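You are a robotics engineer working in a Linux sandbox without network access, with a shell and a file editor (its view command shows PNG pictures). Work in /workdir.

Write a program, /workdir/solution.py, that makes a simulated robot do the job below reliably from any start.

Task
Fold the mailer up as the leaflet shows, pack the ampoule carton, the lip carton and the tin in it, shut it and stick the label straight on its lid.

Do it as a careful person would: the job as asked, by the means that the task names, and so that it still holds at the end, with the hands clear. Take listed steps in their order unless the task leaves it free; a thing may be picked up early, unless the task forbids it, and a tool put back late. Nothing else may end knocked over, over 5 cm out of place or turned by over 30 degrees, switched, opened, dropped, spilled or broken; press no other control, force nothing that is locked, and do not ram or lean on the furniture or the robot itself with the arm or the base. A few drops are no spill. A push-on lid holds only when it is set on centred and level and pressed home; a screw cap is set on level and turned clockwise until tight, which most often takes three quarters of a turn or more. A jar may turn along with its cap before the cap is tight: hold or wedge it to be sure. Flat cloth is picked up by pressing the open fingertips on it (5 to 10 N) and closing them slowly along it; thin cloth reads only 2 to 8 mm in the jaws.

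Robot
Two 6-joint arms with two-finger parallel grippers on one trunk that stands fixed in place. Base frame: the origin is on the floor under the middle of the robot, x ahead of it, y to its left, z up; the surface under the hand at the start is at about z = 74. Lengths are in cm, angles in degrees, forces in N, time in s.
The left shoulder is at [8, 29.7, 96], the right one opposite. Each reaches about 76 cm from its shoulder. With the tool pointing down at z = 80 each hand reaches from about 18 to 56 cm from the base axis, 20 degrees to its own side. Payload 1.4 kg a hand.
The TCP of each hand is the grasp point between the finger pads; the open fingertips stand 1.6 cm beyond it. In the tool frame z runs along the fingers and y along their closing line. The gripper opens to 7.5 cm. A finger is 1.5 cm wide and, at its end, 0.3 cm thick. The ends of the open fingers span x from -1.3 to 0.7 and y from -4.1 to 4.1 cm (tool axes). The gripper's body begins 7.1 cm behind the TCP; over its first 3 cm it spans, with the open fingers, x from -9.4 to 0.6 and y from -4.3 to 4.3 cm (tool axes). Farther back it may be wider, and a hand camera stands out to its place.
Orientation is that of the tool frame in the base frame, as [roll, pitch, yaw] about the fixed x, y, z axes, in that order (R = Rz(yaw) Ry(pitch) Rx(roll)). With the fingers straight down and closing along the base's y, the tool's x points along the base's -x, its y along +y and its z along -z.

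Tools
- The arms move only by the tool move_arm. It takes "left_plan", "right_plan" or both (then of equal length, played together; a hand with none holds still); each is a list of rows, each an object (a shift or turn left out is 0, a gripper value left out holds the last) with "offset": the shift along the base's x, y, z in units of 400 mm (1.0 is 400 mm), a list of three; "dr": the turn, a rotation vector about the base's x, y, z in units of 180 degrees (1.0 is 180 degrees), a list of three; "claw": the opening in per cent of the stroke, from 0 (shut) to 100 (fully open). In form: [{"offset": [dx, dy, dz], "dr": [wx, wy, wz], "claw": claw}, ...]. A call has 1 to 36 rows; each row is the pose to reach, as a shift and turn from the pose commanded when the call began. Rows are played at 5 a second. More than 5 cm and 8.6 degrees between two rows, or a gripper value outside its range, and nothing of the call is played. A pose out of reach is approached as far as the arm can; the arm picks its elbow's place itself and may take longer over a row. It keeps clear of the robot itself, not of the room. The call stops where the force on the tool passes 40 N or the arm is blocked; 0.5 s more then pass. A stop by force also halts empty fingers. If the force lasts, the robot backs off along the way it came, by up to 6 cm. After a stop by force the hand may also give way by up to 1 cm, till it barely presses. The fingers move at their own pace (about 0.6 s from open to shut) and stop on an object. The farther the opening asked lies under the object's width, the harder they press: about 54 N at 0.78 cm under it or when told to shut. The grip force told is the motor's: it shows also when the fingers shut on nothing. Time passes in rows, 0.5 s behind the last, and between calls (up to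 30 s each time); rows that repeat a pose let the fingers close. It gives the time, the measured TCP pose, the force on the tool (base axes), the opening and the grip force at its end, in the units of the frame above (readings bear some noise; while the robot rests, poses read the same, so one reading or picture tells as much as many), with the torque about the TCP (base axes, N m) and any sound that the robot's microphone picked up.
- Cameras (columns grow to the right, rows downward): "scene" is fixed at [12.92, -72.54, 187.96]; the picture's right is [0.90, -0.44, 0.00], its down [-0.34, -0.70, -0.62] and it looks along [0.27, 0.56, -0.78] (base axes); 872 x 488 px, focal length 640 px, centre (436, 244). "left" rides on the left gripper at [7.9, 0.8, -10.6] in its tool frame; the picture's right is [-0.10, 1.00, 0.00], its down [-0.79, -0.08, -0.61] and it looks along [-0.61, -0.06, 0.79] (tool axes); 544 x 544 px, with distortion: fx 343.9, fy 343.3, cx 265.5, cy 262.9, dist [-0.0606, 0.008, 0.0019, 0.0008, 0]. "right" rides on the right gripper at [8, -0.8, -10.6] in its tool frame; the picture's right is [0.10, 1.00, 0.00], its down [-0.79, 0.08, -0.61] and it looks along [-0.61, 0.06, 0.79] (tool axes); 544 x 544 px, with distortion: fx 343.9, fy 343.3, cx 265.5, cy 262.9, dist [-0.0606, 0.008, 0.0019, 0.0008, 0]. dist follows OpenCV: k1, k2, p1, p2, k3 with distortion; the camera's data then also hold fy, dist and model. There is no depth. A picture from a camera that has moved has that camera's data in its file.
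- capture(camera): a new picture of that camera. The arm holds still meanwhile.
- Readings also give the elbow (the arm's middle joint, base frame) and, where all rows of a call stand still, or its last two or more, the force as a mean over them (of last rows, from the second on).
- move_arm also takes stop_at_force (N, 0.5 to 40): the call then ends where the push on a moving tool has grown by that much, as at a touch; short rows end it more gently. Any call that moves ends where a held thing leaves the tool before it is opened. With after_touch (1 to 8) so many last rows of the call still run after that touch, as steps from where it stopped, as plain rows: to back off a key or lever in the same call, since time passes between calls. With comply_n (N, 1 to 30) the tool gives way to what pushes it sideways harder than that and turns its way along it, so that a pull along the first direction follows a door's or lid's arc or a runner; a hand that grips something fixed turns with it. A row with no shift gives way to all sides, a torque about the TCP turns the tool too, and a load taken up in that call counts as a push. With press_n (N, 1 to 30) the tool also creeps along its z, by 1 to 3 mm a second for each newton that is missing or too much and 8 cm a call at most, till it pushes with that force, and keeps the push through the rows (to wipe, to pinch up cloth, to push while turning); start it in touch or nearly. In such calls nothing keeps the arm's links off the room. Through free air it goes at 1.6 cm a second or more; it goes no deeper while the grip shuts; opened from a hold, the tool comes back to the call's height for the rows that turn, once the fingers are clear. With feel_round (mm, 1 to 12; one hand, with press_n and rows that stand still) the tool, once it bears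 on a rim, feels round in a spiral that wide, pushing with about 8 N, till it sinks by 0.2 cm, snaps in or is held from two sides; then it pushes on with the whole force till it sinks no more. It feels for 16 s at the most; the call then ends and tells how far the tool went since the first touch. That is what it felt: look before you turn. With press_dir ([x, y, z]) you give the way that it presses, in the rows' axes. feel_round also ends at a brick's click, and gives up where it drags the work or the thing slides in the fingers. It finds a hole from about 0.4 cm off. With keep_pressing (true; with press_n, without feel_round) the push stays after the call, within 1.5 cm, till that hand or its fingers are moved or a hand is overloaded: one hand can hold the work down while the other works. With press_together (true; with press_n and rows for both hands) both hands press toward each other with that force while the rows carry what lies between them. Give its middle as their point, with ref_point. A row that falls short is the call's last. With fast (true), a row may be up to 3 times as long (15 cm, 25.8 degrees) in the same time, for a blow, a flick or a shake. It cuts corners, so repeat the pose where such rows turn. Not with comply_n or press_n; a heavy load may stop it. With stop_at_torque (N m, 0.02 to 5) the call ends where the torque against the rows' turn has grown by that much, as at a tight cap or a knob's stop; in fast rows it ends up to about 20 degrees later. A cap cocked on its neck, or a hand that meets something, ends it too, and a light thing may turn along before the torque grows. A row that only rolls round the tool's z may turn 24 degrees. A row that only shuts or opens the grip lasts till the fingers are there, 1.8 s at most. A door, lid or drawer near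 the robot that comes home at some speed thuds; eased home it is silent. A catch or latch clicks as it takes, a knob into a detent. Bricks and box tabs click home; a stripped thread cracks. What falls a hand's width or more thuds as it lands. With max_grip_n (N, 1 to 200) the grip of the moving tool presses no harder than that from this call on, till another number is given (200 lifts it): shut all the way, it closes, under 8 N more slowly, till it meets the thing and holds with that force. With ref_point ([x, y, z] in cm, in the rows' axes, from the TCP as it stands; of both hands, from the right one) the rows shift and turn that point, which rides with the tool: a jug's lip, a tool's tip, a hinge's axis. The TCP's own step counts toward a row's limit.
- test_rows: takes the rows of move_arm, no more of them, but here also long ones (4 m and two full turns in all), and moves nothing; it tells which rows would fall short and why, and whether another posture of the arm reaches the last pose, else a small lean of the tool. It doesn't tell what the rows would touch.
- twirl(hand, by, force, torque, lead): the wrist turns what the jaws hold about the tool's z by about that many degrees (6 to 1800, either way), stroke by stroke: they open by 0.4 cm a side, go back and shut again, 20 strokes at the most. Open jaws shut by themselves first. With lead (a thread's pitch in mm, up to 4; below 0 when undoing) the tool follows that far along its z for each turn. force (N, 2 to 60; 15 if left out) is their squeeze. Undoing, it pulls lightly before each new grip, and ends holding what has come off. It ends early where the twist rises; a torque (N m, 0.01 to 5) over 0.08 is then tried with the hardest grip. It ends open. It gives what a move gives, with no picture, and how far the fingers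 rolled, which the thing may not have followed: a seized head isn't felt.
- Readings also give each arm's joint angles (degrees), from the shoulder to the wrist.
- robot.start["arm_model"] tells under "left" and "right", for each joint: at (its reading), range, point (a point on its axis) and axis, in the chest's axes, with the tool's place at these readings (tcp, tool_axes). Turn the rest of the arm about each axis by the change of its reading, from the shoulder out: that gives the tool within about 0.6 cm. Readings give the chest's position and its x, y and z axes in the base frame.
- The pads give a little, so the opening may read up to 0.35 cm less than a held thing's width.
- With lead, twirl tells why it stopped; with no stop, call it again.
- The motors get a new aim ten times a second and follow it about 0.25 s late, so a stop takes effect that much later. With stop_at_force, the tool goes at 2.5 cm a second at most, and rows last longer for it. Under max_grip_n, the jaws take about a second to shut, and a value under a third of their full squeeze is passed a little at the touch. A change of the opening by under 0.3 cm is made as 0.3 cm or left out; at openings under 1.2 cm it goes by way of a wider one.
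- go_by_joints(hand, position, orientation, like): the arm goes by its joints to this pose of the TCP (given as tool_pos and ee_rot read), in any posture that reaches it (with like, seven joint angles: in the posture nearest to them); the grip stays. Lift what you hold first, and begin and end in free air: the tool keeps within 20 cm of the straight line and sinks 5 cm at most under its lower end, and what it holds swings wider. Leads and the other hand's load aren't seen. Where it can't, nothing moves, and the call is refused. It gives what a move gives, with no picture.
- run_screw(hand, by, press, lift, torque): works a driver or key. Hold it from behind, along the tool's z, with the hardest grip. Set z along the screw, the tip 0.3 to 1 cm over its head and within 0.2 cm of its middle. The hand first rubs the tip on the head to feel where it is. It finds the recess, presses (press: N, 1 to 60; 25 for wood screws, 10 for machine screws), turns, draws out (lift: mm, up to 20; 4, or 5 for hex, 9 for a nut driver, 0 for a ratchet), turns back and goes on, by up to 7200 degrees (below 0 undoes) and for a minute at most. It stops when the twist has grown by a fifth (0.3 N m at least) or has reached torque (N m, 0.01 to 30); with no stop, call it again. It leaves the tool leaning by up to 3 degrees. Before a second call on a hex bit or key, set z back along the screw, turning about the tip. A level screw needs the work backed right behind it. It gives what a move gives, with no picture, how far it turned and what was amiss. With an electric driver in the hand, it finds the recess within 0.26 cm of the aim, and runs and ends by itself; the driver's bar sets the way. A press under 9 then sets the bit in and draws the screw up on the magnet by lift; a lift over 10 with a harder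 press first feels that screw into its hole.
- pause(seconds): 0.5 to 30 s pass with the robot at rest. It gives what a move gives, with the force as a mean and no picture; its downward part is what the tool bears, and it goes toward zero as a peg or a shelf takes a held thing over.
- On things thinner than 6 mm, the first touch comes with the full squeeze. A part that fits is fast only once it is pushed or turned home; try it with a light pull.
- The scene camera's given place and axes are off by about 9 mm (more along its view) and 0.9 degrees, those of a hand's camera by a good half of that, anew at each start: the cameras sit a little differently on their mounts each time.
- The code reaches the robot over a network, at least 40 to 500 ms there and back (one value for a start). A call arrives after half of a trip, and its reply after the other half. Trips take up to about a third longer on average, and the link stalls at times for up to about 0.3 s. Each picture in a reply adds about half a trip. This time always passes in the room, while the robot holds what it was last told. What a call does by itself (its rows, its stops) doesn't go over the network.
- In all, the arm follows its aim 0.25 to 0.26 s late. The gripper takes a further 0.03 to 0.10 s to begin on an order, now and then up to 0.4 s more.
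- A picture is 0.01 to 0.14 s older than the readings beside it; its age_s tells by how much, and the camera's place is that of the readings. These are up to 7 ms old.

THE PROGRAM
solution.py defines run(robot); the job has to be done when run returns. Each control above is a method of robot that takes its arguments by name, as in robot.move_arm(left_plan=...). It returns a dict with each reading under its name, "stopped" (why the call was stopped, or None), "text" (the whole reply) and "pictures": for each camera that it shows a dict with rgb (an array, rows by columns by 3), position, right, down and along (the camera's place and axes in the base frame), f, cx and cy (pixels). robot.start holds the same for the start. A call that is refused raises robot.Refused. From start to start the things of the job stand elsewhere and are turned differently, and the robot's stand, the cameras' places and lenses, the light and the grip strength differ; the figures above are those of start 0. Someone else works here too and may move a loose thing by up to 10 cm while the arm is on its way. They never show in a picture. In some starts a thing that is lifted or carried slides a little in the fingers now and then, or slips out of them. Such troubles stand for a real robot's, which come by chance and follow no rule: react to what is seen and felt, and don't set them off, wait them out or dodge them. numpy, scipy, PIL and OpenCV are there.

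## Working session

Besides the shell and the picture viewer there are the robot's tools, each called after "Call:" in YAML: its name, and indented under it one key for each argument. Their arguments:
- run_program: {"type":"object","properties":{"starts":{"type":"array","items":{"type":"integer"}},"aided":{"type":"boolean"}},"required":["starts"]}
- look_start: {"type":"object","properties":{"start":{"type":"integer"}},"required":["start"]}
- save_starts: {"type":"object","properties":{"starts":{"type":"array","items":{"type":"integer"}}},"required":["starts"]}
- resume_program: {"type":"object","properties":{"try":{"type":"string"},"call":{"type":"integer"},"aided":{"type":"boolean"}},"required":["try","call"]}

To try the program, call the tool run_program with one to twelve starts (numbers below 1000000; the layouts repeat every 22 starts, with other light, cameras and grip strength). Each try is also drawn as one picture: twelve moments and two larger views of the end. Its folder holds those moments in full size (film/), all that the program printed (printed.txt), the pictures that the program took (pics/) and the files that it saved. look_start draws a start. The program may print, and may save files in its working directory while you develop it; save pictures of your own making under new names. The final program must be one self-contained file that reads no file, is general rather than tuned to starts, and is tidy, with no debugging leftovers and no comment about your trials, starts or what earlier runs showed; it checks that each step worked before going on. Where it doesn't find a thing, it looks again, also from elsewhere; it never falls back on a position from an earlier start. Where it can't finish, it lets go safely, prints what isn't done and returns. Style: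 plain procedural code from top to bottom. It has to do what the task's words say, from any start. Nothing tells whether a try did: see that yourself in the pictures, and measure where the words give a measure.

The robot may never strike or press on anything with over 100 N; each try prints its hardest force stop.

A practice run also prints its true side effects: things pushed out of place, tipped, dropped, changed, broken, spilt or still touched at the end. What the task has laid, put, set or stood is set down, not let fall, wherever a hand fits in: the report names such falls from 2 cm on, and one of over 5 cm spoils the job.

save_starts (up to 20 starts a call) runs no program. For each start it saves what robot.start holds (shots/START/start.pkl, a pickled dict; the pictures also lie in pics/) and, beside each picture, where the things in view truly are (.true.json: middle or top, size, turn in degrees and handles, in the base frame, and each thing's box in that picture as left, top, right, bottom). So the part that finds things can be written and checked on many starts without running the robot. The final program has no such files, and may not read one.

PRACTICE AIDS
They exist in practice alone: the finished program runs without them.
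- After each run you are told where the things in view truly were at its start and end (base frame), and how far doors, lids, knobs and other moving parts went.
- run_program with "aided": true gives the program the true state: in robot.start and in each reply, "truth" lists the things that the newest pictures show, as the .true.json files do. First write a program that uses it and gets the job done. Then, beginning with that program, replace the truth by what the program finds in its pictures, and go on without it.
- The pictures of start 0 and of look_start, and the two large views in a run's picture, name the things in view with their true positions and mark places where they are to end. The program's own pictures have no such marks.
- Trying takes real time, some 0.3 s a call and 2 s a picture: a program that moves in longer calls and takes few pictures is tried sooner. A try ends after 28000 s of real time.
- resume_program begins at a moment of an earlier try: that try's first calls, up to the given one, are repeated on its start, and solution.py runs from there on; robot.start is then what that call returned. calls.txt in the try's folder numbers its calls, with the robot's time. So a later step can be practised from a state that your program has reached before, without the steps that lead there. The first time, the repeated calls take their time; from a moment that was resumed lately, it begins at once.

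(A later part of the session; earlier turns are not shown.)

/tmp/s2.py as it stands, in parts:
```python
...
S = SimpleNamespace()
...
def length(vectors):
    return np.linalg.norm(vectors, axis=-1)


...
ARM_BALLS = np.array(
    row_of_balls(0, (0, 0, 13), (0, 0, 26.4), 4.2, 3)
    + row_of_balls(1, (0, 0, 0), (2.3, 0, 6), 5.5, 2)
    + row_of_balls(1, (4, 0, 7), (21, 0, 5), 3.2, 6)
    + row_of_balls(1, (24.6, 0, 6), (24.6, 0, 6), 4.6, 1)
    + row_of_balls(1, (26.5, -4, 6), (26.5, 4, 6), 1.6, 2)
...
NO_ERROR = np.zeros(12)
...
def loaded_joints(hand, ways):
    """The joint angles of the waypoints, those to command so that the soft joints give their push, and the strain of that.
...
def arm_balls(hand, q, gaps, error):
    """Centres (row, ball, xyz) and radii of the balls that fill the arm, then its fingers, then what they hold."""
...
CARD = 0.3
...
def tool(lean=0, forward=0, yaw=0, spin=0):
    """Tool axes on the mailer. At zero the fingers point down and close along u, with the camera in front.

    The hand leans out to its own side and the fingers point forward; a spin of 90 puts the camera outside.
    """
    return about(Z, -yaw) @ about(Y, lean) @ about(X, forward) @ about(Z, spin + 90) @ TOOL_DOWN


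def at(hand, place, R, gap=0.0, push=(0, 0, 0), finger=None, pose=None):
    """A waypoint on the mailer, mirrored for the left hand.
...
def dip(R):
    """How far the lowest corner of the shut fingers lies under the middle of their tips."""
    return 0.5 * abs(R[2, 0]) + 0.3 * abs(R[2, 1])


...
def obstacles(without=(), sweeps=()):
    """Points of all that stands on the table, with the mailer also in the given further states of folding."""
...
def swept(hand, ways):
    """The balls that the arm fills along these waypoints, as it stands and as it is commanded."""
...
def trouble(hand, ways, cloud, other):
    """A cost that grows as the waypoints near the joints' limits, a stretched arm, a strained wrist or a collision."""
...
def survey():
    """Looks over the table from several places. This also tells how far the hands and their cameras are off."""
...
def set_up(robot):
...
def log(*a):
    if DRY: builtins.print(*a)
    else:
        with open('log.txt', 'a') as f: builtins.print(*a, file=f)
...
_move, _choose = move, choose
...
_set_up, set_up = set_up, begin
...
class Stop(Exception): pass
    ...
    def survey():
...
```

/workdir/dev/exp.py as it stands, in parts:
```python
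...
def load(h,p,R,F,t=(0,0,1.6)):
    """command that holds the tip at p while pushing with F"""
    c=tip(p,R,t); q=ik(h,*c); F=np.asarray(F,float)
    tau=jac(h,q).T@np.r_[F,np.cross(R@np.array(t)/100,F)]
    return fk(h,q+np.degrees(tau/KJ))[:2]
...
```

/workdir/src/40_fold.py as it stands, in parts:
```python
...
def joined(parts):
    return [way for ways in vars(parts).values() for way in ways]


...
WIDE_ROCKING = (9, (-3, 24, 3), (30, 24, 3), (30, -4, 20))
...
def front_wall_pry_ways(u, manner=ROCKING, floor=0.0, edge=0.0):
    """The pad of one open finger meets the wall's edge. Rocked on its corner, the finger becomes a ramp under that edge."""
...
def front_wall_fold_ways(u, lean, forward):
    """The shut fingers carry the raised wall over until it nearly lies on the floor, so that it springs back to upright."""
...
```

View /workdir/v/a.png

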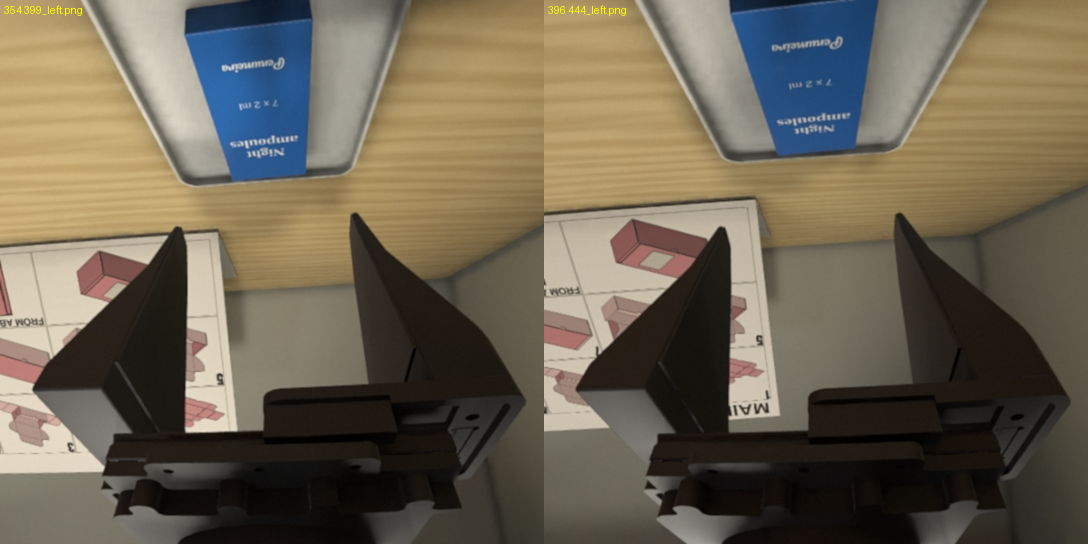

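```bash
cd /workdir; echo "### 5"; awk '/^== 020/{c++} c>=1' runs/078_start5/log.txt | grep -E 'choose|TEXT|PRINT|^==|drag \[|hold_down|pry_front_wall.*g3|fold_front' | sed -E 's/\(the readings.*//; s/out of reach, approached as far as the arm can//' | cut -c1-215 | head -60
```

```text
### 5
== 020_fold_front_wall t=34.1
  drag [ 44.16  -6.96 -64.97] -> [ 42.  -7. -90.] room [5.5 4.5 4.5 4.5 4.5]
  drag [ 40.75  -7.08 -87.96] -> [ 42.  -7. -90.] room [4.5 4.5 4.5 4.5 4.5]
  drag [ 40.34  -8.05 -89.53] -> [ 42.  -7. -90.] room [5.5 5.5 5.5 5.5 4.5]
  drag [ 40.42  -8.28 -90.4 ] -> [ 42.  -7. -90.] room [6.5 5.5 5.5 5.5 4.5]
  drag [ 39.67  -8.37 -90.43] -> [ 42.  -7. -90.] room [6.5 5.5 5.5 5.5 4.5]
#76 hold_down l tip 8.3 4.5 2.2 err -0.1 -0.2 -0.3 F 1 -2 3 g0.0 | 41.2,-7.0,-89 t0 
#77 hold_down l tip 8.6 4.0 0.2 err 0.2 -0.7 -0.4 F 2 -1 27 g0.0 | 41.2,-7.0,-89 t0 
   TEXT  ['right hand : row 4 (row 4: the arm would meet the other arm; short by 1.0 cm and 2.0 degrees)'] [0.5, 2.2, 25.0] [-9.8, -2.1, 5.8]
   TEXT  ['right hand : row 1 (row 1: the arm would meet the other arm; short by 1.3 cm and 6.0 degrees)'] [-0.1, 1.6, 24.9] [-4.6, 4.7, 5.8]
   TEXT  ['right hand : row 1 (row 1: the arm would meet the other arm; short by 0.9 cm and 5.0 degrees)'] [-0.4, 1.0, 25.5] [-3.9, 6.3, 5.3]
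   TEXT  ['right hand : row 1 (row 1: the arm would meet the other arm; short by 0.9 cm and 6.0 degrees)'] [-0.4, 1.6, 24.8] [-5.7, 4.6, 5.5]
   TEXT  ['right hand : row 1 (row 1: the arm would meet the other arm; short by 0.9 cm and 6.0 degrees)'] [-0.6, 0.9, 26.2] [-5.3, 4.9, 5.0]
   TEXT  ['right hand : row 1 (row 1: the arm would meet the other arm; short by 0.9 cm and 6.0 degrees)'] [0.1, 1.9, 24.8] [-5.1, 5.1, 5.8]
   TEXT  ['right hand : row 1 (row 1: the arm would meet the other arm; short by 0.9 cm and 6.0 degrees)'] [-0.1, 1.5, 25.6] [-4.4, 4.5, 5.6]
   TEXT  ['right hand : row 1 (row 1: the arm would meet the other arm; short by 0.9 cm and 5.0 degrees)'] [-0.3, 1.2, 25.2] [-5.7, 4.7, 5.8]
   TEXT  ['right hand : row 1 (row 1: the arm would meet the other arm; short by 0.9 cm and 5.0 degrees)'] [-0.6, 1.2, 25.5] [-4.8, 4.6, 5.6]
   TEXT  ['right hand : row 1 (row 1: the arm would meet the other arm; short by 0.9 cm and 5.0 degrees)'] [0.6, 1.0, 25.6] [-5.9, 3.9, 5.4]
   TEXT  ['right hand : row 1 (row 1: the arm would meet the other arm; short by 0.9 cm and 5.0 degrees)'] [0.5, 1.9, 24.8] [-5.0, 3.9, 6.0]
   TEXT  ['right hand : row 1 (row 1: the arm would meet the other arm; short by 0.9 cm and 5.0 degrees)'] [0.4, 1.3, 24.1] [-6.2, 4.7, 5.6]
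PRINT Trying again, as a hand was stopped on its way.
== 108_fold_front_wall t=154.2
  drag [ 40.64  -7.68 -89.69] -> [ 42.  -7. -90.] room [5.29 5.29 5.29 4.89 4.5 ]
  drag [ 40.86  -7.75 -90.3 ] -> [ 42.  -7. -90.] room [5.29 5.29 5.29 4.89 4.5 ]
  choose hold_down l {'place': (8.4, 4.7), 'lean': 48, 'forward': -10, 'turn': (0, 45)} cost 4.8 margin 27 q3 54 strain 19 room 0.7 (2.9s) cloud 5.7 ball 38 row 4/8 at [-30.   1.   2.] table 3.2 beam 21.1 arm 2.3
#134 hold_down l tip 8.4 4.6 2.5 err -0.0 -0.1 -0.1 F 0 1 2 g0.0 | 42.0,-5.5,-88 t0 
#135 hold_down l tip 8.7 4.0 0.2 err 0.3 -0.7 -0.4 F 1 1 23 g0.0 | 42.0,-5.6,-88 t0 
#141 pry_front_wall r tip -4.3 -9.1 4.6 err 1.8 -3.2 -2.0 F 4 -13 -0 g3.19 | 43.1,-6.0,-83 t7 bw:7 fw:15
#148 pry_front_wall r tip -7.0 -1.8 9.5 err -1.0 4.4 2.9 F 3 -4 -1 g3.16 | 43.2,-6.1,-82 t0 
#155 pry_front_wall r tip -7.3 -0.7 7.6 err -1.3 5.0 1.7 F 3 -5 -0 g3.19 | 43.8,-6.2,-79 t0 
   TEXT  ['right hand : row 2 (row 2: the arm would meet the other arm; short by 0.6 cm and 1.0 degrees)'] [3.2, 0.4, 24.4] [5.1, 4.6, -2.5]
   TEXT  ['right hand : row 1 (row 1: the arm would meet the other arm; short by 2.4 cm and 3.0 degrees)'] [3.5, 0.9, 23.3] [3.1, 3.4, -1.1]
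   TEXT  ['right hand : row 1 (row 1: the arm would meet the other arm; short by 2.3 cm and 3.0 degrees)'] [3.5, 1.7, 22.5] [3.3, 4.0, -0.9]
   TEXT  ['right hand : row 1 (row 1: the arm would meet the other arm; short by 2.3 cm and 3.0 degrees)'] [4.1, 1.2, 22.7] [2.6, 3.9, -1.3]
   TEXT  ['right hand : row 1 (row 1: the arm would meet the other arm; short by 2.3 cm and 3.0 degrees)'] [3.0, 0.4, 22.4] [3.8, 4.3, -1.4]
   TEXT  ['right hand : row 1 (row 1: the arm would meet the other arm; short by 2.3 cm and 3.0 degrees)'] [4.3, 0.8, 22.9] [4.5, 2.9, -1.7]
   TEXT  ['right hand : row 1 (row 1: the arm would meet the other arm; short by 2.3 cm and 3.0 degrees)'] [2.9, 0.8, 23.4] [3.9, 2.7, -1.2]
#162 pry_front_wall r tip -6.6 -4.5 6.9 err -0.6 6.3 -2.3 F -2 4 -1 g3.19 | 43.8,-6.2,-79 t0 
PRINT Trying again, as a hand was stopped on its way.
== 177_fold_front_wall t=273.1
  drag [ 43.21  -7.   -79.5 ] -> [ 42.  -7. -90.] room [4.5  4.5  4.5  3.89 3.89]
  choose hold_down l {'place': (8.4, 4.7), 'lean': 48, 'forward': -10, 'turn': (0, 45)} cost 5.3 margin 29 q3 54 strain 19 room 0.7 (2.6s) cloud 6.9 ball 38 row 4/8 at [-31.   1.   2.] table 3.2 beam 20.7 arm 2.9
#192 hold_down l tip 8.4 4.6 2.5 err -0.0 -0.1 0.0 F 1 -4 2 g0.0 | 42.8,-7.0,-87 t0 
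#193 hold_down l tip 8.6 4.0 0.2 err 0.2 -0.7 -0.4 F 1 -1 23 g0.0 | 42.8,-7.0,-87 t0 
   TEXT  ['right hand : row 4 (row 4: the arm would meet the other arm; short by 1.9 cm and 3.0 degrees)'] [-1.1, 1.9, 24.5] [-9.7, -4.4, 3.9]
   TEXT  ['right hand : row 1 (row 1: the arm would meet the other arm; short by 1.7 cm and 7.0 degrees)'] [-0.3, 1.4, 23.9] [-10.3, -4.0, 4.2]
#201 pry_front_wall r tip -5.4 -5.2 7.0 err 0.6 0.7 0.4 F 3 -6 0 g3.1 | 43.6,-7.3,-83 t0 fw:75
#204 fold_front_wall r tip -3.6 -13.7 2.9 err -0.0 0.1 0.3 F -1 1 4 g0.0 | 43.6,-7.3,-83 t0 fw:35
#205 fold_front_wall r tip -4.0 -1.3 1.7 err -0.4 -0.5 0.4 F -0 -4 17 g0.0 | 43.6,-7.3,-83 t0 fw:159 lfe:-70 rfe:-70
#206 fold_front_wall r tip -3.7 -9.5 10.9 err -0.1 0.4 0.6 F 1 1 -3 g0.0 | 43.6,-7.3,-83 t0 fw:83 lfe:-34 rfe:-34
== 208_fold_front_ear_right t=337.7
#229 fold_front_ear r tip 14.2 -4.8 8.6 err -0.1 0.4 0.5 F -0 -0 -4 g4.56 | 43.6,-7.4,-82 t0 fw:85 lfe:-34 rfe:93
== 233_fold_front_ear_left t=371.6
#254 fold_front_ear l tip 14.1 -5.2 8.4 err -0.1 -0.0 0.3 F -3 2 -2 g4.53 | 43.5,-7.6,-84 t0 fw:84 lfe:93 rfe:93
== 258_fold_back_ear_right t=403.4
#262 hold_down l tip 2.9 3.9 2.4 err -0.1 -0.1 0.2 F -1 1 1 g0.0 | 43.6,-7.5,-83 t0 fw:84 lfe:93 rfe:93
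#263 hold_down l tip 3.6 3.5 0.1 err 0.6 -0.5 -0.3 F 1 -1 23 g0.0 | 43.5,-7.5,-83 t0 fw:83 lfe:93
== 275_fold_back_ear_left t=438.6
#279 hold_down r tip 2.9 3.8 2.0 err -0.1 -0.2 -0.3 F -1 -0 1 g0.0 | 43.6,-7.5,-83 t0 fw:83 rbe:96 rfe:93
#280 hold_down r tip 3.0 3.5 -0.2 err -0.0 -0.5 -0.6 F -0 2 22 g0.0 | 43.6,-7.5,-83 t0 fw:83 rbe:96 rfe:93
```

```bash
cd /workdir; echo "### 5"; awk '/^== .*build_right/{c++} c>=1' runs/078_start5/log.txt | grep -vE 'true_up| cap ' | sed -E 's/ (lbe|lfe|liw|low|lwT):[0-9]+//g; s/\(the readings.*//; s/out of reach, approached as far as the arm can//' | cut -c1-200 | head -50
```

```text
### 5
== 375_build_right_wall t=617.1
   fit r ok sh 0.54 st 0.05 n1294 cam 0.0 0.1 M 38.2 -9.8 -93 (d -0.4 -0.6 -0.7)
   fit r ok sh 0.44 st 0.01 n802 cam 0.0 0.1 M 38.2 -9.9 -93 (d -0.4 -0.7 -0.9)
   fit l ok sh 0.65 st 0.02 n689 cam 0.0 0.0 M 38.2 -9.9 -93 (d -0.4 -0.7 -0.8)
   fit r ok sh 0.71 st 0.00 n479 cam 0.0 0.1 M 38.2 -9.9 -93 (d -0.4 -0.7 -0.6)
   fit l ok sh 0.57 st 0.03 n379 cam 0.0 0.0 M 38.1 -9.9 -93 (d -0.5 -0.7 -0.6)
   fit l BAD sh 0.08 st 0.96 n227 cam 0.0 0.0 M 38.1 -9.9 -93 (d -0.5 -0.7 -0.6)
   label False [ 51.1  -44.04 -89.25] [ 51.3 -42.8 -88. ]
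   fit l ok sh 0.23 st 0.00 n504 cam 0.0 0.1 M 38.0 -10.1 -92 (d -0.6 -0.9 0.0)
#391 hold_side_wall l tip 9.8 -0.7 2.8 err -0.2 -0.2 0.0 F 1 1 2 g3.35 | 38.6,-9.2,-92 t0 bw:88 fw:88
#392 pinch l tip 9.8 -0.7 2.8 err -0.2 -0.2 -0.0 F 1 -1 2 g0.87 | 38.6,-9.3,-92 t0 bw:88 fw:88
#393 hold_side_wall l tip 9.9 -0.8 2.7 err -0.1 -0.3 -0.1 F -0 1 11 g0.87 | 38.6,-9.3,-92 t0 bw:88 fw:88
#394 slide_box l tip 21.2 -2.8 2.7 err -0.0 -0.3 -0.1 F -4 3 -1 g0.87 | 38.7,2.3,-80 t0 bw:88 fw:88 rfe:92
#395 release l tip 10.1 -0.7 2.8 err 0.1 -0.2 0.0 F -2 2 -3 g0.87 | 38.8,2.4,-80 t0 bw:88 fw:88 rfe:92
#396 release l tip 10.0 -0.6 2.8 err 0.0 -0.1 0.0 F -1 0 -3 g2.94 | 38.8,2.4,-80 t0 bw:88 fw:88 rfe:92
#397 release l tip 9.9 -0.4 10.2 err -0.1 0.1 0.4 F 0 -2 -3 g2.94 | 38.8,2.4,-80 t0 bw:88 fw:88
   fit l ok sh 0.24 st 0.02 n484 cam 0.0 0.0 M 38.4 1.9 -80 (d -0.4 -0.5 0.3)
  room unfit_for_right_wall [ 38.11  -9.88 -92.59] -> [ 38.42   1.89 -79.74] unfit 0.0 (2 s)
   fit l ok sh 0.55 st 0.00 n477 cam 0.0 0.0 M 38.6 1.8 -80 (d -0.2 -0.6 -0.3)
#402 hold_down l tip 3.0 -0.1 2.3 err -0.0 -0.1 0.1 F 1 -1 2 g0.0 | 38.8,2.4,-80 t0 bw:88 fw:88
#403 hold_down l tip 3.2 -0.5 0.3 err 0.2 -0.5 -0.1 F 0 -1 22 g0.0 | 38.8,2.4,-80 t0 bw:88 fw:88
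#404 pry_up r tip 25.9 -0.0 2.8 err -0.0 -0.0 -0.2 F 1 1 2 g0.0 | 38.8,2.4,-80 t0 bw:88 fw:88
   fit r ok sh 0.78 st 0.01 n346 cam 0.1 0.0 M 38.6 1.6 -81 (d -0.2 -0.8 -0.5)
#406 pry r tip 26.0 -0.2 -0.1 err 0.1 -0.2 -0.1 F 0 1 9 g0.0 | 38.8,2.4,-80 t0 bw:88 fw:88
   TEXT stopped in row 5 (left hand): the force on the tool passed its limit at 40 N 
#408 pry r tip 23.8 0.0 0.1 err -0.8 0.0 0.2 F 6 -4 2 g0.0 | 38.7,2.7,-80 t0 bw:88 fw:88
#409 pry r tip 21.5 0.1 5.4 err -0.1 0.1 0.2 F 6 -0 -1 g0.0 | 38.7,2.7,-80 t0 bw:88 fw:88 riw:33 rwT:17
#410 pry r tip 25.8 -0.2 2.8 err -0.2 -0.2 -0.2 F 0 1 0 g0.0 | 38.7,2.7,-80 t0 bw:88 fw:88 riw:11 rwT:2
   fit r ok sh 0.73 st 0.01 n328 cam 0.0 0.0 M 38.3 2.0 -80 (d -0.4 -0.7 -0.0) riw:13/11
#412 lift_side_flap r tip 26.2 0.0 8.1 err -0.2 0.0 0.1 F 1 -0 -3 g0.0 | 38.7,2.7,-80 t0 bw:88 fw:88 riw:11 rwT:2
   fit l ok sh 0.36 st 0.02 n730 cam 0.1 0.0 M 38.7 2.0 -80 (d -0.0 -0.7 -0.3)
#417 hold_side_wall l tip 10.3 -1.0 2.3 err 0.3 -0.5 -0.5 F -0 -1 2 g3.5 | 38.7,2.7,-80 t0 bw:88 fw:88 riw:11 rwT:2
#418 pinch l tip 10.3 -0.9 2.3 err 0.3 -0.4 -0.5 F 0 -0 2 g0.87 | 38.6,2.9,-81 t6 bw:88 fw:88 riw:11 rwT:2
#419 hold_side_wall l tip 10.3 -1.0 2.2 err 0.4 -0.5 -0.6 F -0 0 12 g0.87 | 38.6,2.9,-81 t6 bw:88 fw:88 riw:11 rwT:2
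   fit r BAD sh 0.09 st 0.34 n666 cam 0.0 0.0 M 38.8 2.6 -83 (d 0.2 -0.3 -1.8)
PRINT Trying again, as the mailer is not as expected.
#422 back_off l tip 10.6 -1.6 1.5 err 0.2 -0.6 -0.6 F -3 1 -2 g2.7 | 38.3,4.0,-79 t0 bw:88 fw:88 riw:10 rwT:2
#422 back_off r tip 26.5 3.4 7.2 err -0.1 0.2 0.1 F -1 -1 1 g0.0 | 38.3,4.0,-79 t0 bw:88 fw:88 riw:10 rwT:2
#423 back_off r tip 26.3 3.2 15.9 err -0.2 0.1 -0.2 F -1 1 -2 g0.0 | 38.3,4.0,-79 t0 bw:88 fw:88 riw:10
#424 back_off l tip 10.5 -1.4 11.0 err 0.2 -0.4 -0.2 F 1 0 -4 g2.7 | 38.3,4.0,-79 t0 bw:88 fw:88
   fit l ok sh 0.56 st 0.01 n1158 cam 0.1 0.1 M 38.0 3.1 -80 (d -0.3 -0.9 -0.9) row:-0/-0 rwT:1/2 riw:13/10
   fit r ok sh 0.60 st 0.01 n1028 cam 0.1 0.1 M 37.9 3.2 -80 (d -0.4 -0.8 -0.8) row:0/-0 rwT:1/2 riw:12/10
   fit r ok sh 0.51 st 0.02 n667 cam 0.0 0.1 M 37.9 3.2 -80 (d -0.4 -0.8 -0.9) row:4/-0 rwT:-3/2 riw:10/10
   fit l ok sh 0.68 st 0.01 n607 cam 0.0 0.1 M 37.8 3.2 -80 (d -0.5 -0.8 -0.8) row:-8/-0 rwT:24/2 riw:5/10
   fit r ok sh 0.53 st 0.01 n606 cam 0.0 0.1 M 37.9 3.2 -80 (d -0.4 -0.8 -0.9) row:-2/-0 rwT:17/2 riw:-2/10
   fit l ok sh 0.82 st 0.01 n284 cam 0.0 0.1 M 37.9 3.2 -80 (d -0.4 -0.8 -0.9) row:-2/-0 rwT:17/2 riw:-2/10
   label False [ 51.1  -44.04 -89.25] [ 51.3 -42.8 -88. ]
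== 437_build_right_wall t=728.8
   fit l ok sh 0.56 st 0.02 n1206 cam 0.0 0.1 M 38.0 3.1 -80 (d -0.3 -0.9 -0.9) rwT:17/2 riw:-2/10
   fit r ok sh 0.55 st 0.02 n1095 cam 0.1 0.1 M 37.9 3.2 -80 (d -0.4 -0.8 -0.8) rwT:17/2 riw:-2/10
```

```bash
cd /workdir; cp -r src old/src_ctx16a; cat dev/t_map.py | head -30; sed -n 150,200p dev/aid.py
```

```text
def run(robot):
    set_up(robot); survey()
    S.folds.update({n: 90 for n in NAMES[1:] if n not in LID_PARTS}); first = S.mailer = np.array([38., 0, -90])
    cloud = obstacles(without=NAMES[1:])
    strokes = [('right', [joined(lid_flap_ways('right', 'tuck flap', l, 1)) for l in (52, 45)]), ('right', [joined(lid_flap_ways('right', 'right wing', 60, 4.6))]),
               ('left', [joined(lid_flap_ways('left', 'left wing', 60, 4.6))]), ('left', [joined(shutting_ways('left', l, 2)) for l in (35, 25)])]
    for x in (36.5, 38.5, 40.5):
      for yaw in (-100, -90, -80):
        row = ''
        for y in (-6, -3, 0, 3, 6, 9, 12):
            pose = np.array([x, y, yaw])
            ex = [min(trouble(h, [moved(w, first, pose) for w in ways], cloud, None) for ways in o) for h, o in strokes]
            row += ' | %2.0f %2.0f:' % (3 * cramped(pose, 3, (22, 28), (0, 6, 12)), unfit_for_lid(pose) - 3 * cramped(pose, 3, (22, 28), (0, 6, 12))) + ','.join('%.0f' % min(e, 99) for e in ex)
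        log(x, yaw, row)
    _seat = seating_way
    def seating_way(hand, gap, down=0):
        S.clicks += down > 20; return _seat(hand, gap, down)
    def sighting(views, name): return (np.array([*placed(S.mailer, (0, STACK_V, 0))[:2], S.mailer[2]]), 1) if views == ['look'] else (pose_of(T[name]) + (0, 0, 90 * (name[0] == 'a')), TRAY_FLOOR)
    def find_label(views): return True
    def label_in_hand(view, hold): return hold
    def patches(*a): return []
    _grip, _pf = grip, pinch_fold
    def grip(hand, gap, force=200, wait=0):
        _grip(hand, gap, force, wait)
        if force == 22: S.reply[hand + '_finger_gap'] = 5
    def pinch_fold(hand, ways, pressed=0):
        _pf(hand, ways, pressed); S.reply[hand + '_finger_gap'] = 0.5
    def survey():
        look_from(LOOKOUTS); S.views = []
        if hasattr(S, 'room'): return
        S.mailer = pose_of(T['mailer']); S.mailer[2] = wrap(S.mailer[2] + 90) - 90; L = S.places['label'] = pose_of(T['label']); S.places['feeder'] = np.r_[placed(L, (0, 4.3, 0))[:2], L[2]]; S.edge = L[0] - 24
        tray = pose_of(T['goods tray']) if 'goods tray' in T else np.array([T['tin']['centre'][0] + 2.5, T['tin']['centre'][1], T['tin']['yaw']])
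        cl = np.zeros(TABLE_CELLS.shape[:2], np.uint8)
        for pose, size in ((tray, (13.5, 30.5)), (S.places['feeder'], (12.5, 15)), (np.array([S.edge + 70, S.mailer[1], -90]), (36, 38))):
            cl |= (abs((TABLE_CELLS - placed(pose, np.zeros(3))) @ about(Z, pose[2]))[..., :2] < np.array(size) / 2).all(-1)
        S.clutter = TABLE_CELLS[cl > 0]; S.room = cv2.distanceTransform(1 - cl, cv2.DIST_L2, 5) - cv2.distanceTransform(cl, cv2.DIST_L2, 5) - 0.5 + cl
BASE, VERBOSE, RESUME = 0, 1, None
```

```bash
cd /workdir; cat > dev/t_fw.py <<'E'
def run(robot):
    set_up(robot); survey()
    S.clutter = np.zeros((0, 3)); S.places = {}
    for pose in ([38.5, 3, -90], [38.5, -2, -90], [38.5, -7, -90], [38, -12, -90], [42, -7, -90], [42.5, 0, -90]):
        S.mailer = np.array(pose, float)
        cloud = obstacles(without=['front wall', 'left front ear', 'right front ear'])
        for u in (5, 2.4, -2.4, -4, -6):
            path = joined(front_wall_pry_ways(u)) + joined(front_wall_pry_ways(u, WIDE_ROCKING))
            row = '%s u %4.1f pry %.1f ' % (pose, u, trouble('right', path, cloud, None))
            other, cl = swept('right', path), obstacles(sweeps=[{'front wall': 75}])
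            for side, v in ((0, 0), (0, 1.5), (1.5, 0), (1.5, 1.5), (3, 0)):
                def make(lean, forward, turn):
                    R = tool(lean, forward, *turn)
                    return [at('left', (-u + side, v, z + CARD + dip(R)), R, push=share * np.array((0, -4, -22))) for z, share in ((9, 0), (-0.1, 0), (-0.1, 1))]
                c = _choose('left', make, cl, other, lean=(20, 30, 40), forward=(0, -10, -20), turn=((0, 0), (0, 45), (0, 90)))
                row += '| %.1f %d,%d,%d ' % (trouble('left', make(**c), cl, other), c['lean'], c['forward'], c['turn'][1])
            log(row)
E
time dev/mk dev/t_fw.py -d 1
```

```text
--- start 1
[38.5, 3, -90] u  5.0 pry 0.2 | 114.4 40,-20,45 | 101.0 40,-20,45 | 86.9 40,-20,45 | 89.3 40,-20,45 | 74.3 40,-20,45 
[38.5, 3, -90] u  2.4 pry 0.0 | 98.8 40,-20,45 | 81.8 40,-20,45 | 79.7 40,-20,45 | 88.6 40,-20,45 | 74.8 40,-20,45 
[38.5, 3, -90] u -2.4 pry 0.0 | 88.1 40,-20,45 | 68.7 40,-20,45 | 82.2 40,-20,45 | 70.3 40,-20,45 | 80.3 40,-20,45 
[38.5, 3, -90] u -4.0 pry 0.0 | 87.8 40,-20,45 | 73.7 40,-20,45 | 85.6 30,-20,45 | 63.8 40,-20,45 | 77.5 40,-20,45 
[38.5, 3, -90] u -6.0 pry 0.0 | 87.1 40,-20,45 | 80.2 40,-20,45 | 90.0 30,-20,45 | 56.2 40,-20,45 | 84.7 30,-20,45 
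[38.5, -2, -90] u  5.0 pry 0.4 | 126.8 40,-20,45 | 101.0 40,-20,45 | 90.8 40,-20,45 | 78.3 40,-20,45 | 78.2 40,-20,45 
[38.5, -2, -90] u  2.4 pry 0.3 | 123.8 40,-20,45 | 108.9 40,-20,45 | 86.5 40,-20,45 | 81.4 40,-20,45 | 74.8 40,-20,45 
[38.5, -2, -90] u -2.4 pry 0.1 | 99.9 40,-20,45 | 83.5 40,-20,45 | 80.5 40,-20,45 | 89.3 40,-20,45 | 74.3 40,-20,45 
[38.5, -2, -90] u -4.0 pry 0.0 | 90.0 40,-20,45 | 69.3 40,-20,45 | 75.9 40,-20,45 | 83.5 40,-20,45 | 76.1 30,-20,45 
[38.5, -2, -90] u -6.0 pry 0.0 | 88.2 40,-20,45 | 68.9 40,-20,45 | 77.5 40,-20,45 | 75.8 40,-20,45 | 80.4 30,-20,45 
[38.5, -7, -90] u  5.0 pry 0.7 | 133.5 40,-20,45 | 122.1 40,-10,45 | 85.8 40,-20,45 | 90.6 40,-10,45 | 88.3 40,-20,45 
[38.5, -7, -90] u  2.4 pry 0.5 | 126.8 40,-20,45 | 128.3 40,-20,45 | 90.8 40,-20,45 | 80.1 40,-20,45 | 81.9 40,-20,45 
[38.5, -7, -90] u -2.4 pry 0.3 | 123.9 40,-20,45 | 109.0 40,-20,45 | 86.8 40,-20,45 | 80.8 40,-20,45 | 75.1 40,-20,45 
[38.5, -7, -90] u -4.0 pry 0.2 | 120.0 40,-20,45 | 105.8 40,-20,45 | 87.2 40,-20,45 | 86.0 40,-20,45 | 74.6 40,-20,45 
[38.5, -7, -90] u -6.0 pry 0.1 | 107.2 40,-20,45 | 94.6 40,-20,45 | 85.1 40,-20,45 | 91.7 30,-20,45 | 73.4 40,-20,45 
[38, -12, -90] u  5.0 pry 1.0 | 174.7 40,-10,45 | 133.9 40,-10,45 | 149.9 40,-10,45 | 109.5 40,-10,45 | 147.7 40,-10,45 
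[38, -12, -90] u  2.4 pry 0.8 | 161.6 40,-10,45 | 113.9 40,-10,45 | 143.0 40,-20,90 | 97.3 40,-10,45 | 98.3 40,-20,45 
[38, -12, -90] u -2.4 pry 0.5 | 120.5 40,-20,45 | 113.1 40,-20,45 | 89.0 40,-20,45 | 76.9 40,-20,45 | 81.1 40,-20,45 
[38, -12, -90] u -4.0 pry 0.5 | 123.4 40,-20,45 | 100.2 40,-20,45 | 87.2 40,-20,45 | 76.2 40,-20,45 | 78.7 40,-20,45 
[38, -12, -90] u -6.0 pry 0.3 | 119.3 40,-20,45 | 104.2 40,-20,45 | 84.0 40,-20,45 | 76.5 40,-20,45 | 75.9 40,-20,45 
[42, -7, -90] u  5.0 pry 0.8 | 162.3 40,-10,45 | 195.1 40,0,0 | 142.8 40,-10,45 | 104.1 40,-10,45 | 141.9 40,-10,45 
[42, -7, -90] u  2.4 pry 0.7 | 160.9 40,-10,45 | 136.2 40,-10,45 | 131.9 40,-10,45 | 98.0 40,-10,45 | 137.9 40,-10,45 
[42, -7, -90] u -2.4 pry 0.4 | 162.7 40,-20,45 | 154.2 40,-10,45 | 115.7 40,-20,45 | 114.4 40,-10,45 | 84.5 40,-20,45 
[42, -7, -90] u -4.0 pry 0.3 | 152.2 40,-20,45 | 152.3 40,-10,45 | 116.6 40,-20,45 | 113.8 40,-10,45 | 83.0 40,-20,45 
[42, -7, -90] u -6.0 pry 0.2 | 150.1 40,-20,45 | 151.4 40,-10,45 | 113.5 40,-20,45 | 105.2 40,-20,45 | 82.2 40,-20,45 
[42.5, 0, -90] u  5.0 pry 0.4 | 166.1 40,-10,45 | 156.6 40,-10,45 | 127.7 40,-20,45 | 115.5 40,-10,45 | 89.2 40,-20,45 
[42.5, 0, -90] u  2.4 pry 0.3 | 155.8 40,-20,45 | 155.7 40,-10,45 | 120.5 40,-20,45 | 116.5 40,-10,45 | 85.6 40,-20,45 
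[42.5, 0, -90] u -2.4 pry 0.1 | 151.1 30,-20,90 | 145.6 30,-20,90 | 113.5 40,-20,45 | 109.7 40,-20,45 | 85.5 40,-20,45 
[42.5, 0, -90] u -4.0 pry 0.0 | 145.0 40,-20,45 | 133.2 30,-20,90 | 109.8 40,-20,45 | 102.2 40,-20,45 | 87.6 40,-20,45 
[42.5, 0, -90] u -6.0 pry 0.0 | 127.8 30,-20,45 | 115.7 30,-20,90 | 101.7 40,-20,45 | 95.3 40,-20,45 | 90.9 40,-20,45 
dry ok 18.0 s 6 calls 6 looks
real	0m30.492s
user	0m29.869s
sys	0m0.192s
```

```bash
cd /workdir; cat > dev/t_fw.py <<'E'
def run(robot):
    set_up(robot); survey()
    S.clutter = np.zeros((0, 3)); S.places = {}
    for pose, u in (([38.5, 3, -90], 2.4), ([38.5, -7, -90], -6), ([38, -12, -90], -6), ([42, -7, -90], -6)):
        S.mailer = np.array(pose, float)
        cloud = obstacles(without=['front wall', 'left front ear', 'right front ear'])
        for name, path in (('all', joined(front_wall_pry_ways(u))), ('wide', joined(front_wall_pry_ways(u, WIDE_ROCKING))), ('lift', front_wall_pry_ways(u).lift), ('fold', joined(front_wall_fold_ways(-3.6 if u < 0 else 6.9, 28, 18)))):
            row = '%s u %4.1f %s ' % (pose, u, name)
            other, cl = swept('right', path), obstacles(sweeps=[{'front wall': 75}])
            for side, v in ((2.4, 4.7), (2.4, 3.7), (2.4, 2.7), (3.6, 3.7), (3.6, 2.7)):
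                def make(lean, forward, turn):
                    R = tool(lean, forward, *turn)
                    return [at('left', (-u + side, v, z + CARD + dip(R)), R, push=share * np.array((0, -4, -22))) for z, share in ((-0.1, 0), (-0.1, 1))]
                c = _choose('left', make, cl, other, lean=(30, 40, 48, 55), forward=(0, -10, -20, -30), turn=((0, 0), (0, 45), (0, 90), (-25, 0), (25, 90)))
                arm = swept('left', make(**c))
                d = length(arm.centres[:, :, None, None] - other.centres.transpose(1, 0, 2)[None, None]) - arm.radii[:, None, None] - other.radii[:, None]
                k = np.unravel_index(d.argmin(), d.shape)
                row += '| %.0f %d,%d,%s %.1f b%d-%d s%.0f ' % (trouble('left', make(**c), cl, other), c['lean'], c['forward'], c['turn'], d.min(), k[1], k[2], arm.strain)
            log(row.replace(', ', ','))
    log(np.c_[np.arange(len(ARM_BALLS)), ARM_BALLS][[3,4,5,10,11,12,13,14,15,17,18,19,20,21,22,23,24,25,28,29,32,33,34,35,37,38]].round(0).astype(int).tolist())
E
time dev/mk dev/t_fw.py -d 1
```

```text
--- start 1
[38.5,3,-90] u  2.4 all | 2 40,-10,(0,45) 2.4 b8-14 s18 | 1 40,0,(-25,0) 2.5 b3-21 s15 | 1 40,-20,(0,45) 2.3 b3-21 s14 | 1 40,0,(-25,0) 3.2 b3-21 s15 | 0 40,-20,(0,45) 3.0 b3-21 s14 
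[38.5,3,-90] u  2.4 wide | 1 48,-20,(0,45) 2.5 b7-14 s16 | 1 48,0,(-25,0) 2.6 b7-14 s17 | 2 48,-20,(0,0) 2.5 b38-33 s18 | 1 48,-20,(0,45) 3.0 b8-14 s16 | 1 48,-20,(0,45) 2.6 b8-14 s16 
[38.5,3,-90] u  2.4 lift | 1 30,-10,(0,0) 5.9 b38-42 s16 | 1 30,-10,(0,0) 5.8 b38-42 s16 | 1 30,-10,(0,0) 5.6 b28-39 s16 | 1 30,-10,(0,0) 7.0 b38-42 s16 | 0 30,-20,(0,0) 7.4 b41-39 s14 
[38.5,3,-90] u  2.4 fold | 1 30,-10,(0,0) 8.2 b38-33 s16 | 1 30,-10,(0,0) 7.7 b39-39 s16 | 1 30,-10,(0,0) 7.2 b39-39 s16 | 1 30,-10,(0,0) 8.7 b39-39 s16 | 0 30,-20,(0,0) 8.3 b39-39 s14 
[38.5,-7,-90] u -6.0 all | 2 48,-10,(0,45) 2.8 b8-14 s20 | 1 40,0,(-25,0) 2.4 b38-25 s16 | 1 40,-20,(0,45) 2.4 b3-21 s15 | 1 40,0,(-25,0) 3.4 b3-21 s16 | 0 40,-20,(0,45) 3.1 b8-14 s15 
[38.5,-7,-90] u -6.0 wide | 1 48,-20,(0,45) 2.4 b7-14 s17 | 1 48,0,(-25,0) 2.6 b7-14 s17 | 2 48,-20,(0,0) 2.4 b38-33 s18 | 1 48,-20,(0,45) 3.0 b8-14 s16 | 1 48,-20,(0,45) 2.6 b8-14 s16 
[38.5,-7,-90] u -6.0 lift | 1 30,-10,(0,0) 5.9 b38-42 s17 | 1 30,-10,(0,0) 5.8 b38-42 s17 | 1 30,-10,(0,0) 5.6 b38-45 s17 | 1 30,-10,(0,0) 6.9 b38-42 s17 | 1 30,-10,(0,0) 6.3 b28-39 s17 
[38.5,-7,-90] u -6.0 fold | 1 30,-10,(0,0) 6.2 b38-25 s17 | 1 30,-10,(0,0) 5.8 b38-33 s17 | 1 30,-10,(0,0) 5.4 b39-39 s17 | 1 30,-10,(0,0) 6.9 b39-39 s17 | 1 30,-10,(0,0) 6.4 b39-39 s17 
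[38,-12,-90] u -6.0 all | 2 55,-20,(0,45) 3.3 b4-21 s19 | 2 48,-20,(0,45) 2.9 b4-21 s18 | 2 48,-20,(0,45) 2.9 b7-14 s18 | 1 40,0,(-25,0) 3.3 b38-25 s17 | 1 40,-20,(0,45) 2.7 b7-14 s16 
[38,-12,-90] u -6.0 wide | 2 48,-20,(0,45) 2.6 b7-20 s18 | 2 48,0,(-25,0) 2.8 b7-20 s18 | 2 48,0,(-25,0) 2.4 b8-19 s18 | 1 40,0,(-25,0) 2.4 b8-14 s17 | 1 48,-20,(0,45) 2.8 b8-20 s18 
[38,-12,-90] u -6.0 lift | 2 30,-10,(0,0) 5.8 b38-42 s18 | 2 30,-10,(0,0) 5.7 b38-42 s18 | 2 30,-10,(0,0) 5.3 b38-45 s18 | 2 30,-10,(0,0) 6.8 b38-45 s18 | 2 30,-10,(0,0) 6.1 b28-39 s18 
[38,-12,-90] u -6.0 fold | 2 30,-10,(0,0) 6.2 b38-25 s18 | 2 30,-10,(0,0) 5.8 b38-33 s18 | 2 30,-10,(0,0) 5.4 b39-39 s18 | 2 30,-10,(0,0) 6.9 b39-39 s18 | 2 30,-10,(0,0) 6.4 b39-39 s18 
[42,-7,-90] u -6.0 all | 4 55,-10,(0,0) 3.3 b38-33 s21 | 4 55,-10,(0,0) 2.8 b38-33 s21 | 4 55,-10,(0,0) 2.5 b38-33 s21 | 2 48,-10,(0,0) 2.5 b38-33 s20 | 4 48,-10,(0,0) 2.2 b38-33 s20 
[42,-7,-90] u -6.0 wide | 4 55,-10,(0,0) 2.9 b38-29 s21 | 4 55,-10,(0,0) 2.4 b38-29 s21 | 6 55,-10,(0,0) 2.0 b38-29 s21 | 3 48,-10,(0,0) 2.2 b38-29 s20 | 4 55,-10,(0,0) 3.1 b38-29 s21 
[42,-7,-90] u -6.0 lift | 2 40,-10,(0,0) 8.1 b38-39 s19 | 1 30,-10,(0,45) 4.8 b28-39 s16 | 1 30,-10,(0,0) 5.5 b28-39 s17 | 1 30,-10,(0,0) 7.0 b28-39 s17 | 1 30,-10,(0,0) 6.2 b28-39 s17 
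[42,-7,-90] u -6.0 fold | 2 40,-10,(0,0) 6.8 b39-39 s19 | 1 30,-10,(0,45) 5.8 b25-39 s16 | 1 30,-10,(0,0) 5.4 b39-39 s17 | 1 30,-10,(0,0) 6.9 b39-39 s17 | 1 30,-10,(0,0) 6.4 b39-39 s17 
[[3, 1, 0, 0, 0, 6], [4, 1, 2, 0, 6, 6], [5, 1, 4, 0, 7, 3], [10, 1, 21, 0, 5, 3], [11, 1, 25, 0, 6, 5], [12, 1, 26, -4, 6, 2], [13, 1, 26, 4, 6, 2], [14, 2, 8, -2, 1, 2], [15, 2, 0, 0, 6, 3], [17, 2, 4, 0, 3, 3], [18, 2, 5, 0, 0, 3], [19, 2, 7, 0, -1, 3], [20, 2, 8, 0, 1, 3], [21, 2, 8, 0, 2, 3], [22, 3, -4, 0, -20, 3], [23, 3, -4, 0, -17, 3], [24, 3, -4, 0, -14, 3], [25, 3, -8, -3, -10, 2], [28, 3, -1, -3, -10, 2], [29, 3, -8, 3, -10, 2], [32, 3, -1, 3, -10, 2], [33, 3, -8, 0, -10, 2], [34, 3, -1, 0, -10, 2], [35, 3, 1, 0, -13, 1], [37, 3, 6, 0, -13, 1], [38, 3, 8, 0, -13, 2]]
dry ok 18.0 s 6 calls 6 looks
real	0m15.947s
user	0m15.448s
sys	0m0.636s
```

```bash
cd /workdir; sed -n '/^== 177/,/^== 208/p' runs/078_start5/log.txt | grep -vE 'true_up|drag l|drag r' | sed -E 's/\(the readings.*//; s/out of reach, approached as far as the arm can//' | cut -c1-170 | sed -n 8,30p; cat > dev/t_fw2.py <<'E'
def run(robot):
    set_up(robot)
    st = pickle.load(open('/workdir/runs/078_start5/cp_177_fold_front_wall.pkl', 'rb'))[1]; S.error = st['error']
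    S.mailer = np.array([42.3, -7.7, -87.3]); u = -6
    R = tool(48, -10, 0, 45)
    hold = at('left', (8.4, 4.7, -0.1 + CARD + dip(R)), R, push=(0, -4, -22))
    ql = loaded_joints('left', [hold])[1]; cl, r = arm_balls('left', ql, [0], NO_ERROR); log(ql)
    for name, ways in vars(front_wall_pry_ways(u)).items():
        for w in ways:
            q = loaded_joints('right', [w])[1]; c = arm_balls('right', q, [w.gap], NO_ERROR)[0]
            d = length(cl[0][:, None] - c[0][None]) - r[:, None] - r[None]
            ks = [np.unravel_index(k, d.shape) for k in np.argsort(d, axis=None)[:5]]
            log(name, q[0].round(0), ' '.join('%d-%d:%.1f' % (*k, d[k]) for k in ks))
E
dev/mk dev/t_fw2.py -d 5
```

```text
#187 cap r 42.8,-7.0,-87 t0 
   fit r ok sh 0.69 st 0.01 n802 cam 0.0 0.0 M 42.5 -8.0 -87 (d -0.3 -1.0 -0.2)
   fit l ok sh 0.69 st 0.00 n632 cam 0.0 0.0 M 42.5 -8.0 -87 (d -0.3 -1.0 -0.2)
  choose hold_down l {'place': (8.4, 4.7), 'lean': 48, 'forward': -10, 'turn': (0, 45)} cost 5.3 margin 29 q3 54 strain 19 room 0.7 (2.6s) cloud 6.9 ball 38 row 4/8 at [-
#191 cap l 42.8,-7.0,-87 t0 
   fit l ok sh 0.68 st 0.02 n709 cam 0.0 0.1 M 42.5 -8.3 -87 (d -0.3 -1.3 0.0)
#192 hold_down l tip 8.4 4.6 2.5 err -0.0 -0.1 0.0 F 1 -4 2 g0.0 | 42.8,-7.0,-87 t0 
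#193 hold_down l tip 8.6 4.0 0.2 err 0.2 -0.7 -0.4 F 1 -1 23 g0.0 | 42.8,-7.0,-87 t0 
#194 cap r 42.8,-7.0,-87 t0 
   fit r ok sh 0.73 st 0.01 n480 cam 0.0 0.0 M 42.5 -7.8 -87 (d -0.3 -0.8 0.2)
#195 pry_front_wall r tip -5.4 -10.8 2.0 err -0.1 0.2 0.4 F 2 1 -1 g6.01 | 42.8,-7.0,-87 t0 
#196 pry_front_wall r tip -5.5 -11.0 0.7 err -0.2 -0.0 0.2 F 3 -0 9 g5.98 | 42.8,-7.0,-87 t0 
   TEXT  ['right hand : row 4 (row 4: the arm would meet the other arm; short by 1.9 cm and 3.0 degrees)'] [-1.1, 1.9, 24.5] [-9.7, -4.4, 3.9]
#198 pry_front_wall r tip -5.3 -9.1 0.8 err -0.0 0.5 0.2 F 4 -10 4 g6.08 | 42.8,-7.0,-87 t0 
   TEXT  ['right hand : row 1 (row 1: the arm would meet the other arm; short by 1.7 cm and 7.0 degrees)'] [-0.3, 1.4, 23.9] [-10.3, -4.0, 4.2]
#200 pry_front_wall r tip -5.7 -8.8 1.5 err 0.5 0.3 0.1 F -3 -3 -1 g6.04 | 43.2,-7.2,-85 t0 fw:5
#201 pry_front_wall r tip -5.4 -5.2 7.0 err 0.6 0.7 0.4 F 3 -6 0 g3.1 | 43.6,-7.3,-83 t0 fw:75
#202 pry_front_wall r tip -5.3 -10.6 10.2 err -0.1 0.4 0.5 F -0 0 -3 g5.98 | 43.6,-7.3,-83 t0 fw:35
#203 cap r 43.6,-7.3,-83 t0 fw:35
   fit r ok sh 0.79 st 0.01 n322 cam 0.0 0.0 M 43.3 -8.2 -84 (d -0.3 -0.9 -0.6) fw:36/35
#204 fold_front_wall r tip -3.6 -13.7 2.9 err -0.0 0.1 0.3 F -1 1 4 g0.0 | 43.6,-7.3,-83 t0 fw:35
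#205 fold_front_wall r tip -4.0 -1.3 1.7 err -0.4 -0.5 0.4 F -0 -4 17 g0.0 | 43.6,-7.3,-83 t0 fw:159 lfe:-70 rfe:-70
#206 fold_front_wall r tip -3.7 -9.5 10.9 err -0.1 0.4 0.6 F 1 1 -3 g0.0 | 43.6,-7.3,-83 t0 fw:83 lfe:-34 rfe:-34
--- start 5
[[ 20.52  75.96  63.74  48.03  56.43 -26.9 ]]
over [ 50.  10. 127.  11.  85. -29.] 4-19:11.6 4-25:12.6 3-19:12.7 3-33:12.8 4-20:12.9
over [ 50.  19. 132.  -4.  85. -29.] 4-19:12.3 3-19:12.8 4-20:13.0 3-20:13.5 4-21:13.5
over [ 57.  42.  97.  36. 100. -22.] 3-21:3.3 3-20:3.9 4-21:4.1 2-21:4.6 4-20:5.0
touch [ 57.  44.  97.  35. 100. -22.] 3-21:3.8 3-20:4.6 4-21:4.8 2-21:5.1 3-14:5.7
touch [ 57.  45.  98.  34.  98. -21.] 3-21:5.0 3-20:5.9 4-21:6.2 2-21:6.3 3-17:6.8
push [ 57.  45.  97.  32. 100. -22.] 3-21:4.3 3-20:5.1 4-21:5.2 2-21:5.6 7-14:6.0
push [ 54.  45.  93.  27. 106. -25.] 4-21:2.9 7-14:3.2 7-20:3.6 6-21:3.6 4-20:3.6
push [ 54.  45.  94.  27. 106. -25.] 4-21:3.1 7-14:3.4 7-20:3.8 8-14:3.8 7-21:3.8
rock [ 47.  26. 130. -16.  90. -33.] 25-39:9.7 26-39:9.7 46-39:10.2 27-39:10.2 25-40:10.6
rock [ 49.  24. 136. -24.  90. -50.] 26-39:10.0 27-39:10.2 25-39:10.3 46-39:10.6 28-39:10.9
lift [ 50.  22. 135. -24.  90. -51.] 26-39:10.4 27-39:10.5 25-39:10.7 28-39:11.1 46-39:11.3
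lift [ 49.  19. 134. -20.  89. -51.] 26-39:11.2 27-39:11.3 25-39:11.5 28-39:11.9 46-39:12.3
lift [ 49.  17. 133. -16.  88. -51.] 26-39:11.8 27-39:11.9 4-25:12.0 25-39:12.0 4-19:12.0
lift [ 47.  17. 130. -13.  87. -52.] 4-25:11.3 4-19:11.7 12-39:11.9 11-39:11.9 26-39:12.0
lift [ 46.  17. 127. -10.  85. -54.] 4-25:10.8 12-39:11.0 11-39:11.1 4-19:11.5 7-25:11.6
leave [ 50.  12. 133.  -2.  84. -49.] 4-19:12.4 3-25:12.8 4-25:13.1 3-19:13.1 4-20:13.6
leave [ 50.  10. 127.  11.  85. -29.] 4-19:11.6 4-25:12.6 3-19:12.7 3-33:12.8 4-20:12.9
dry ok 0.0 s 0 calls 0 looks
```

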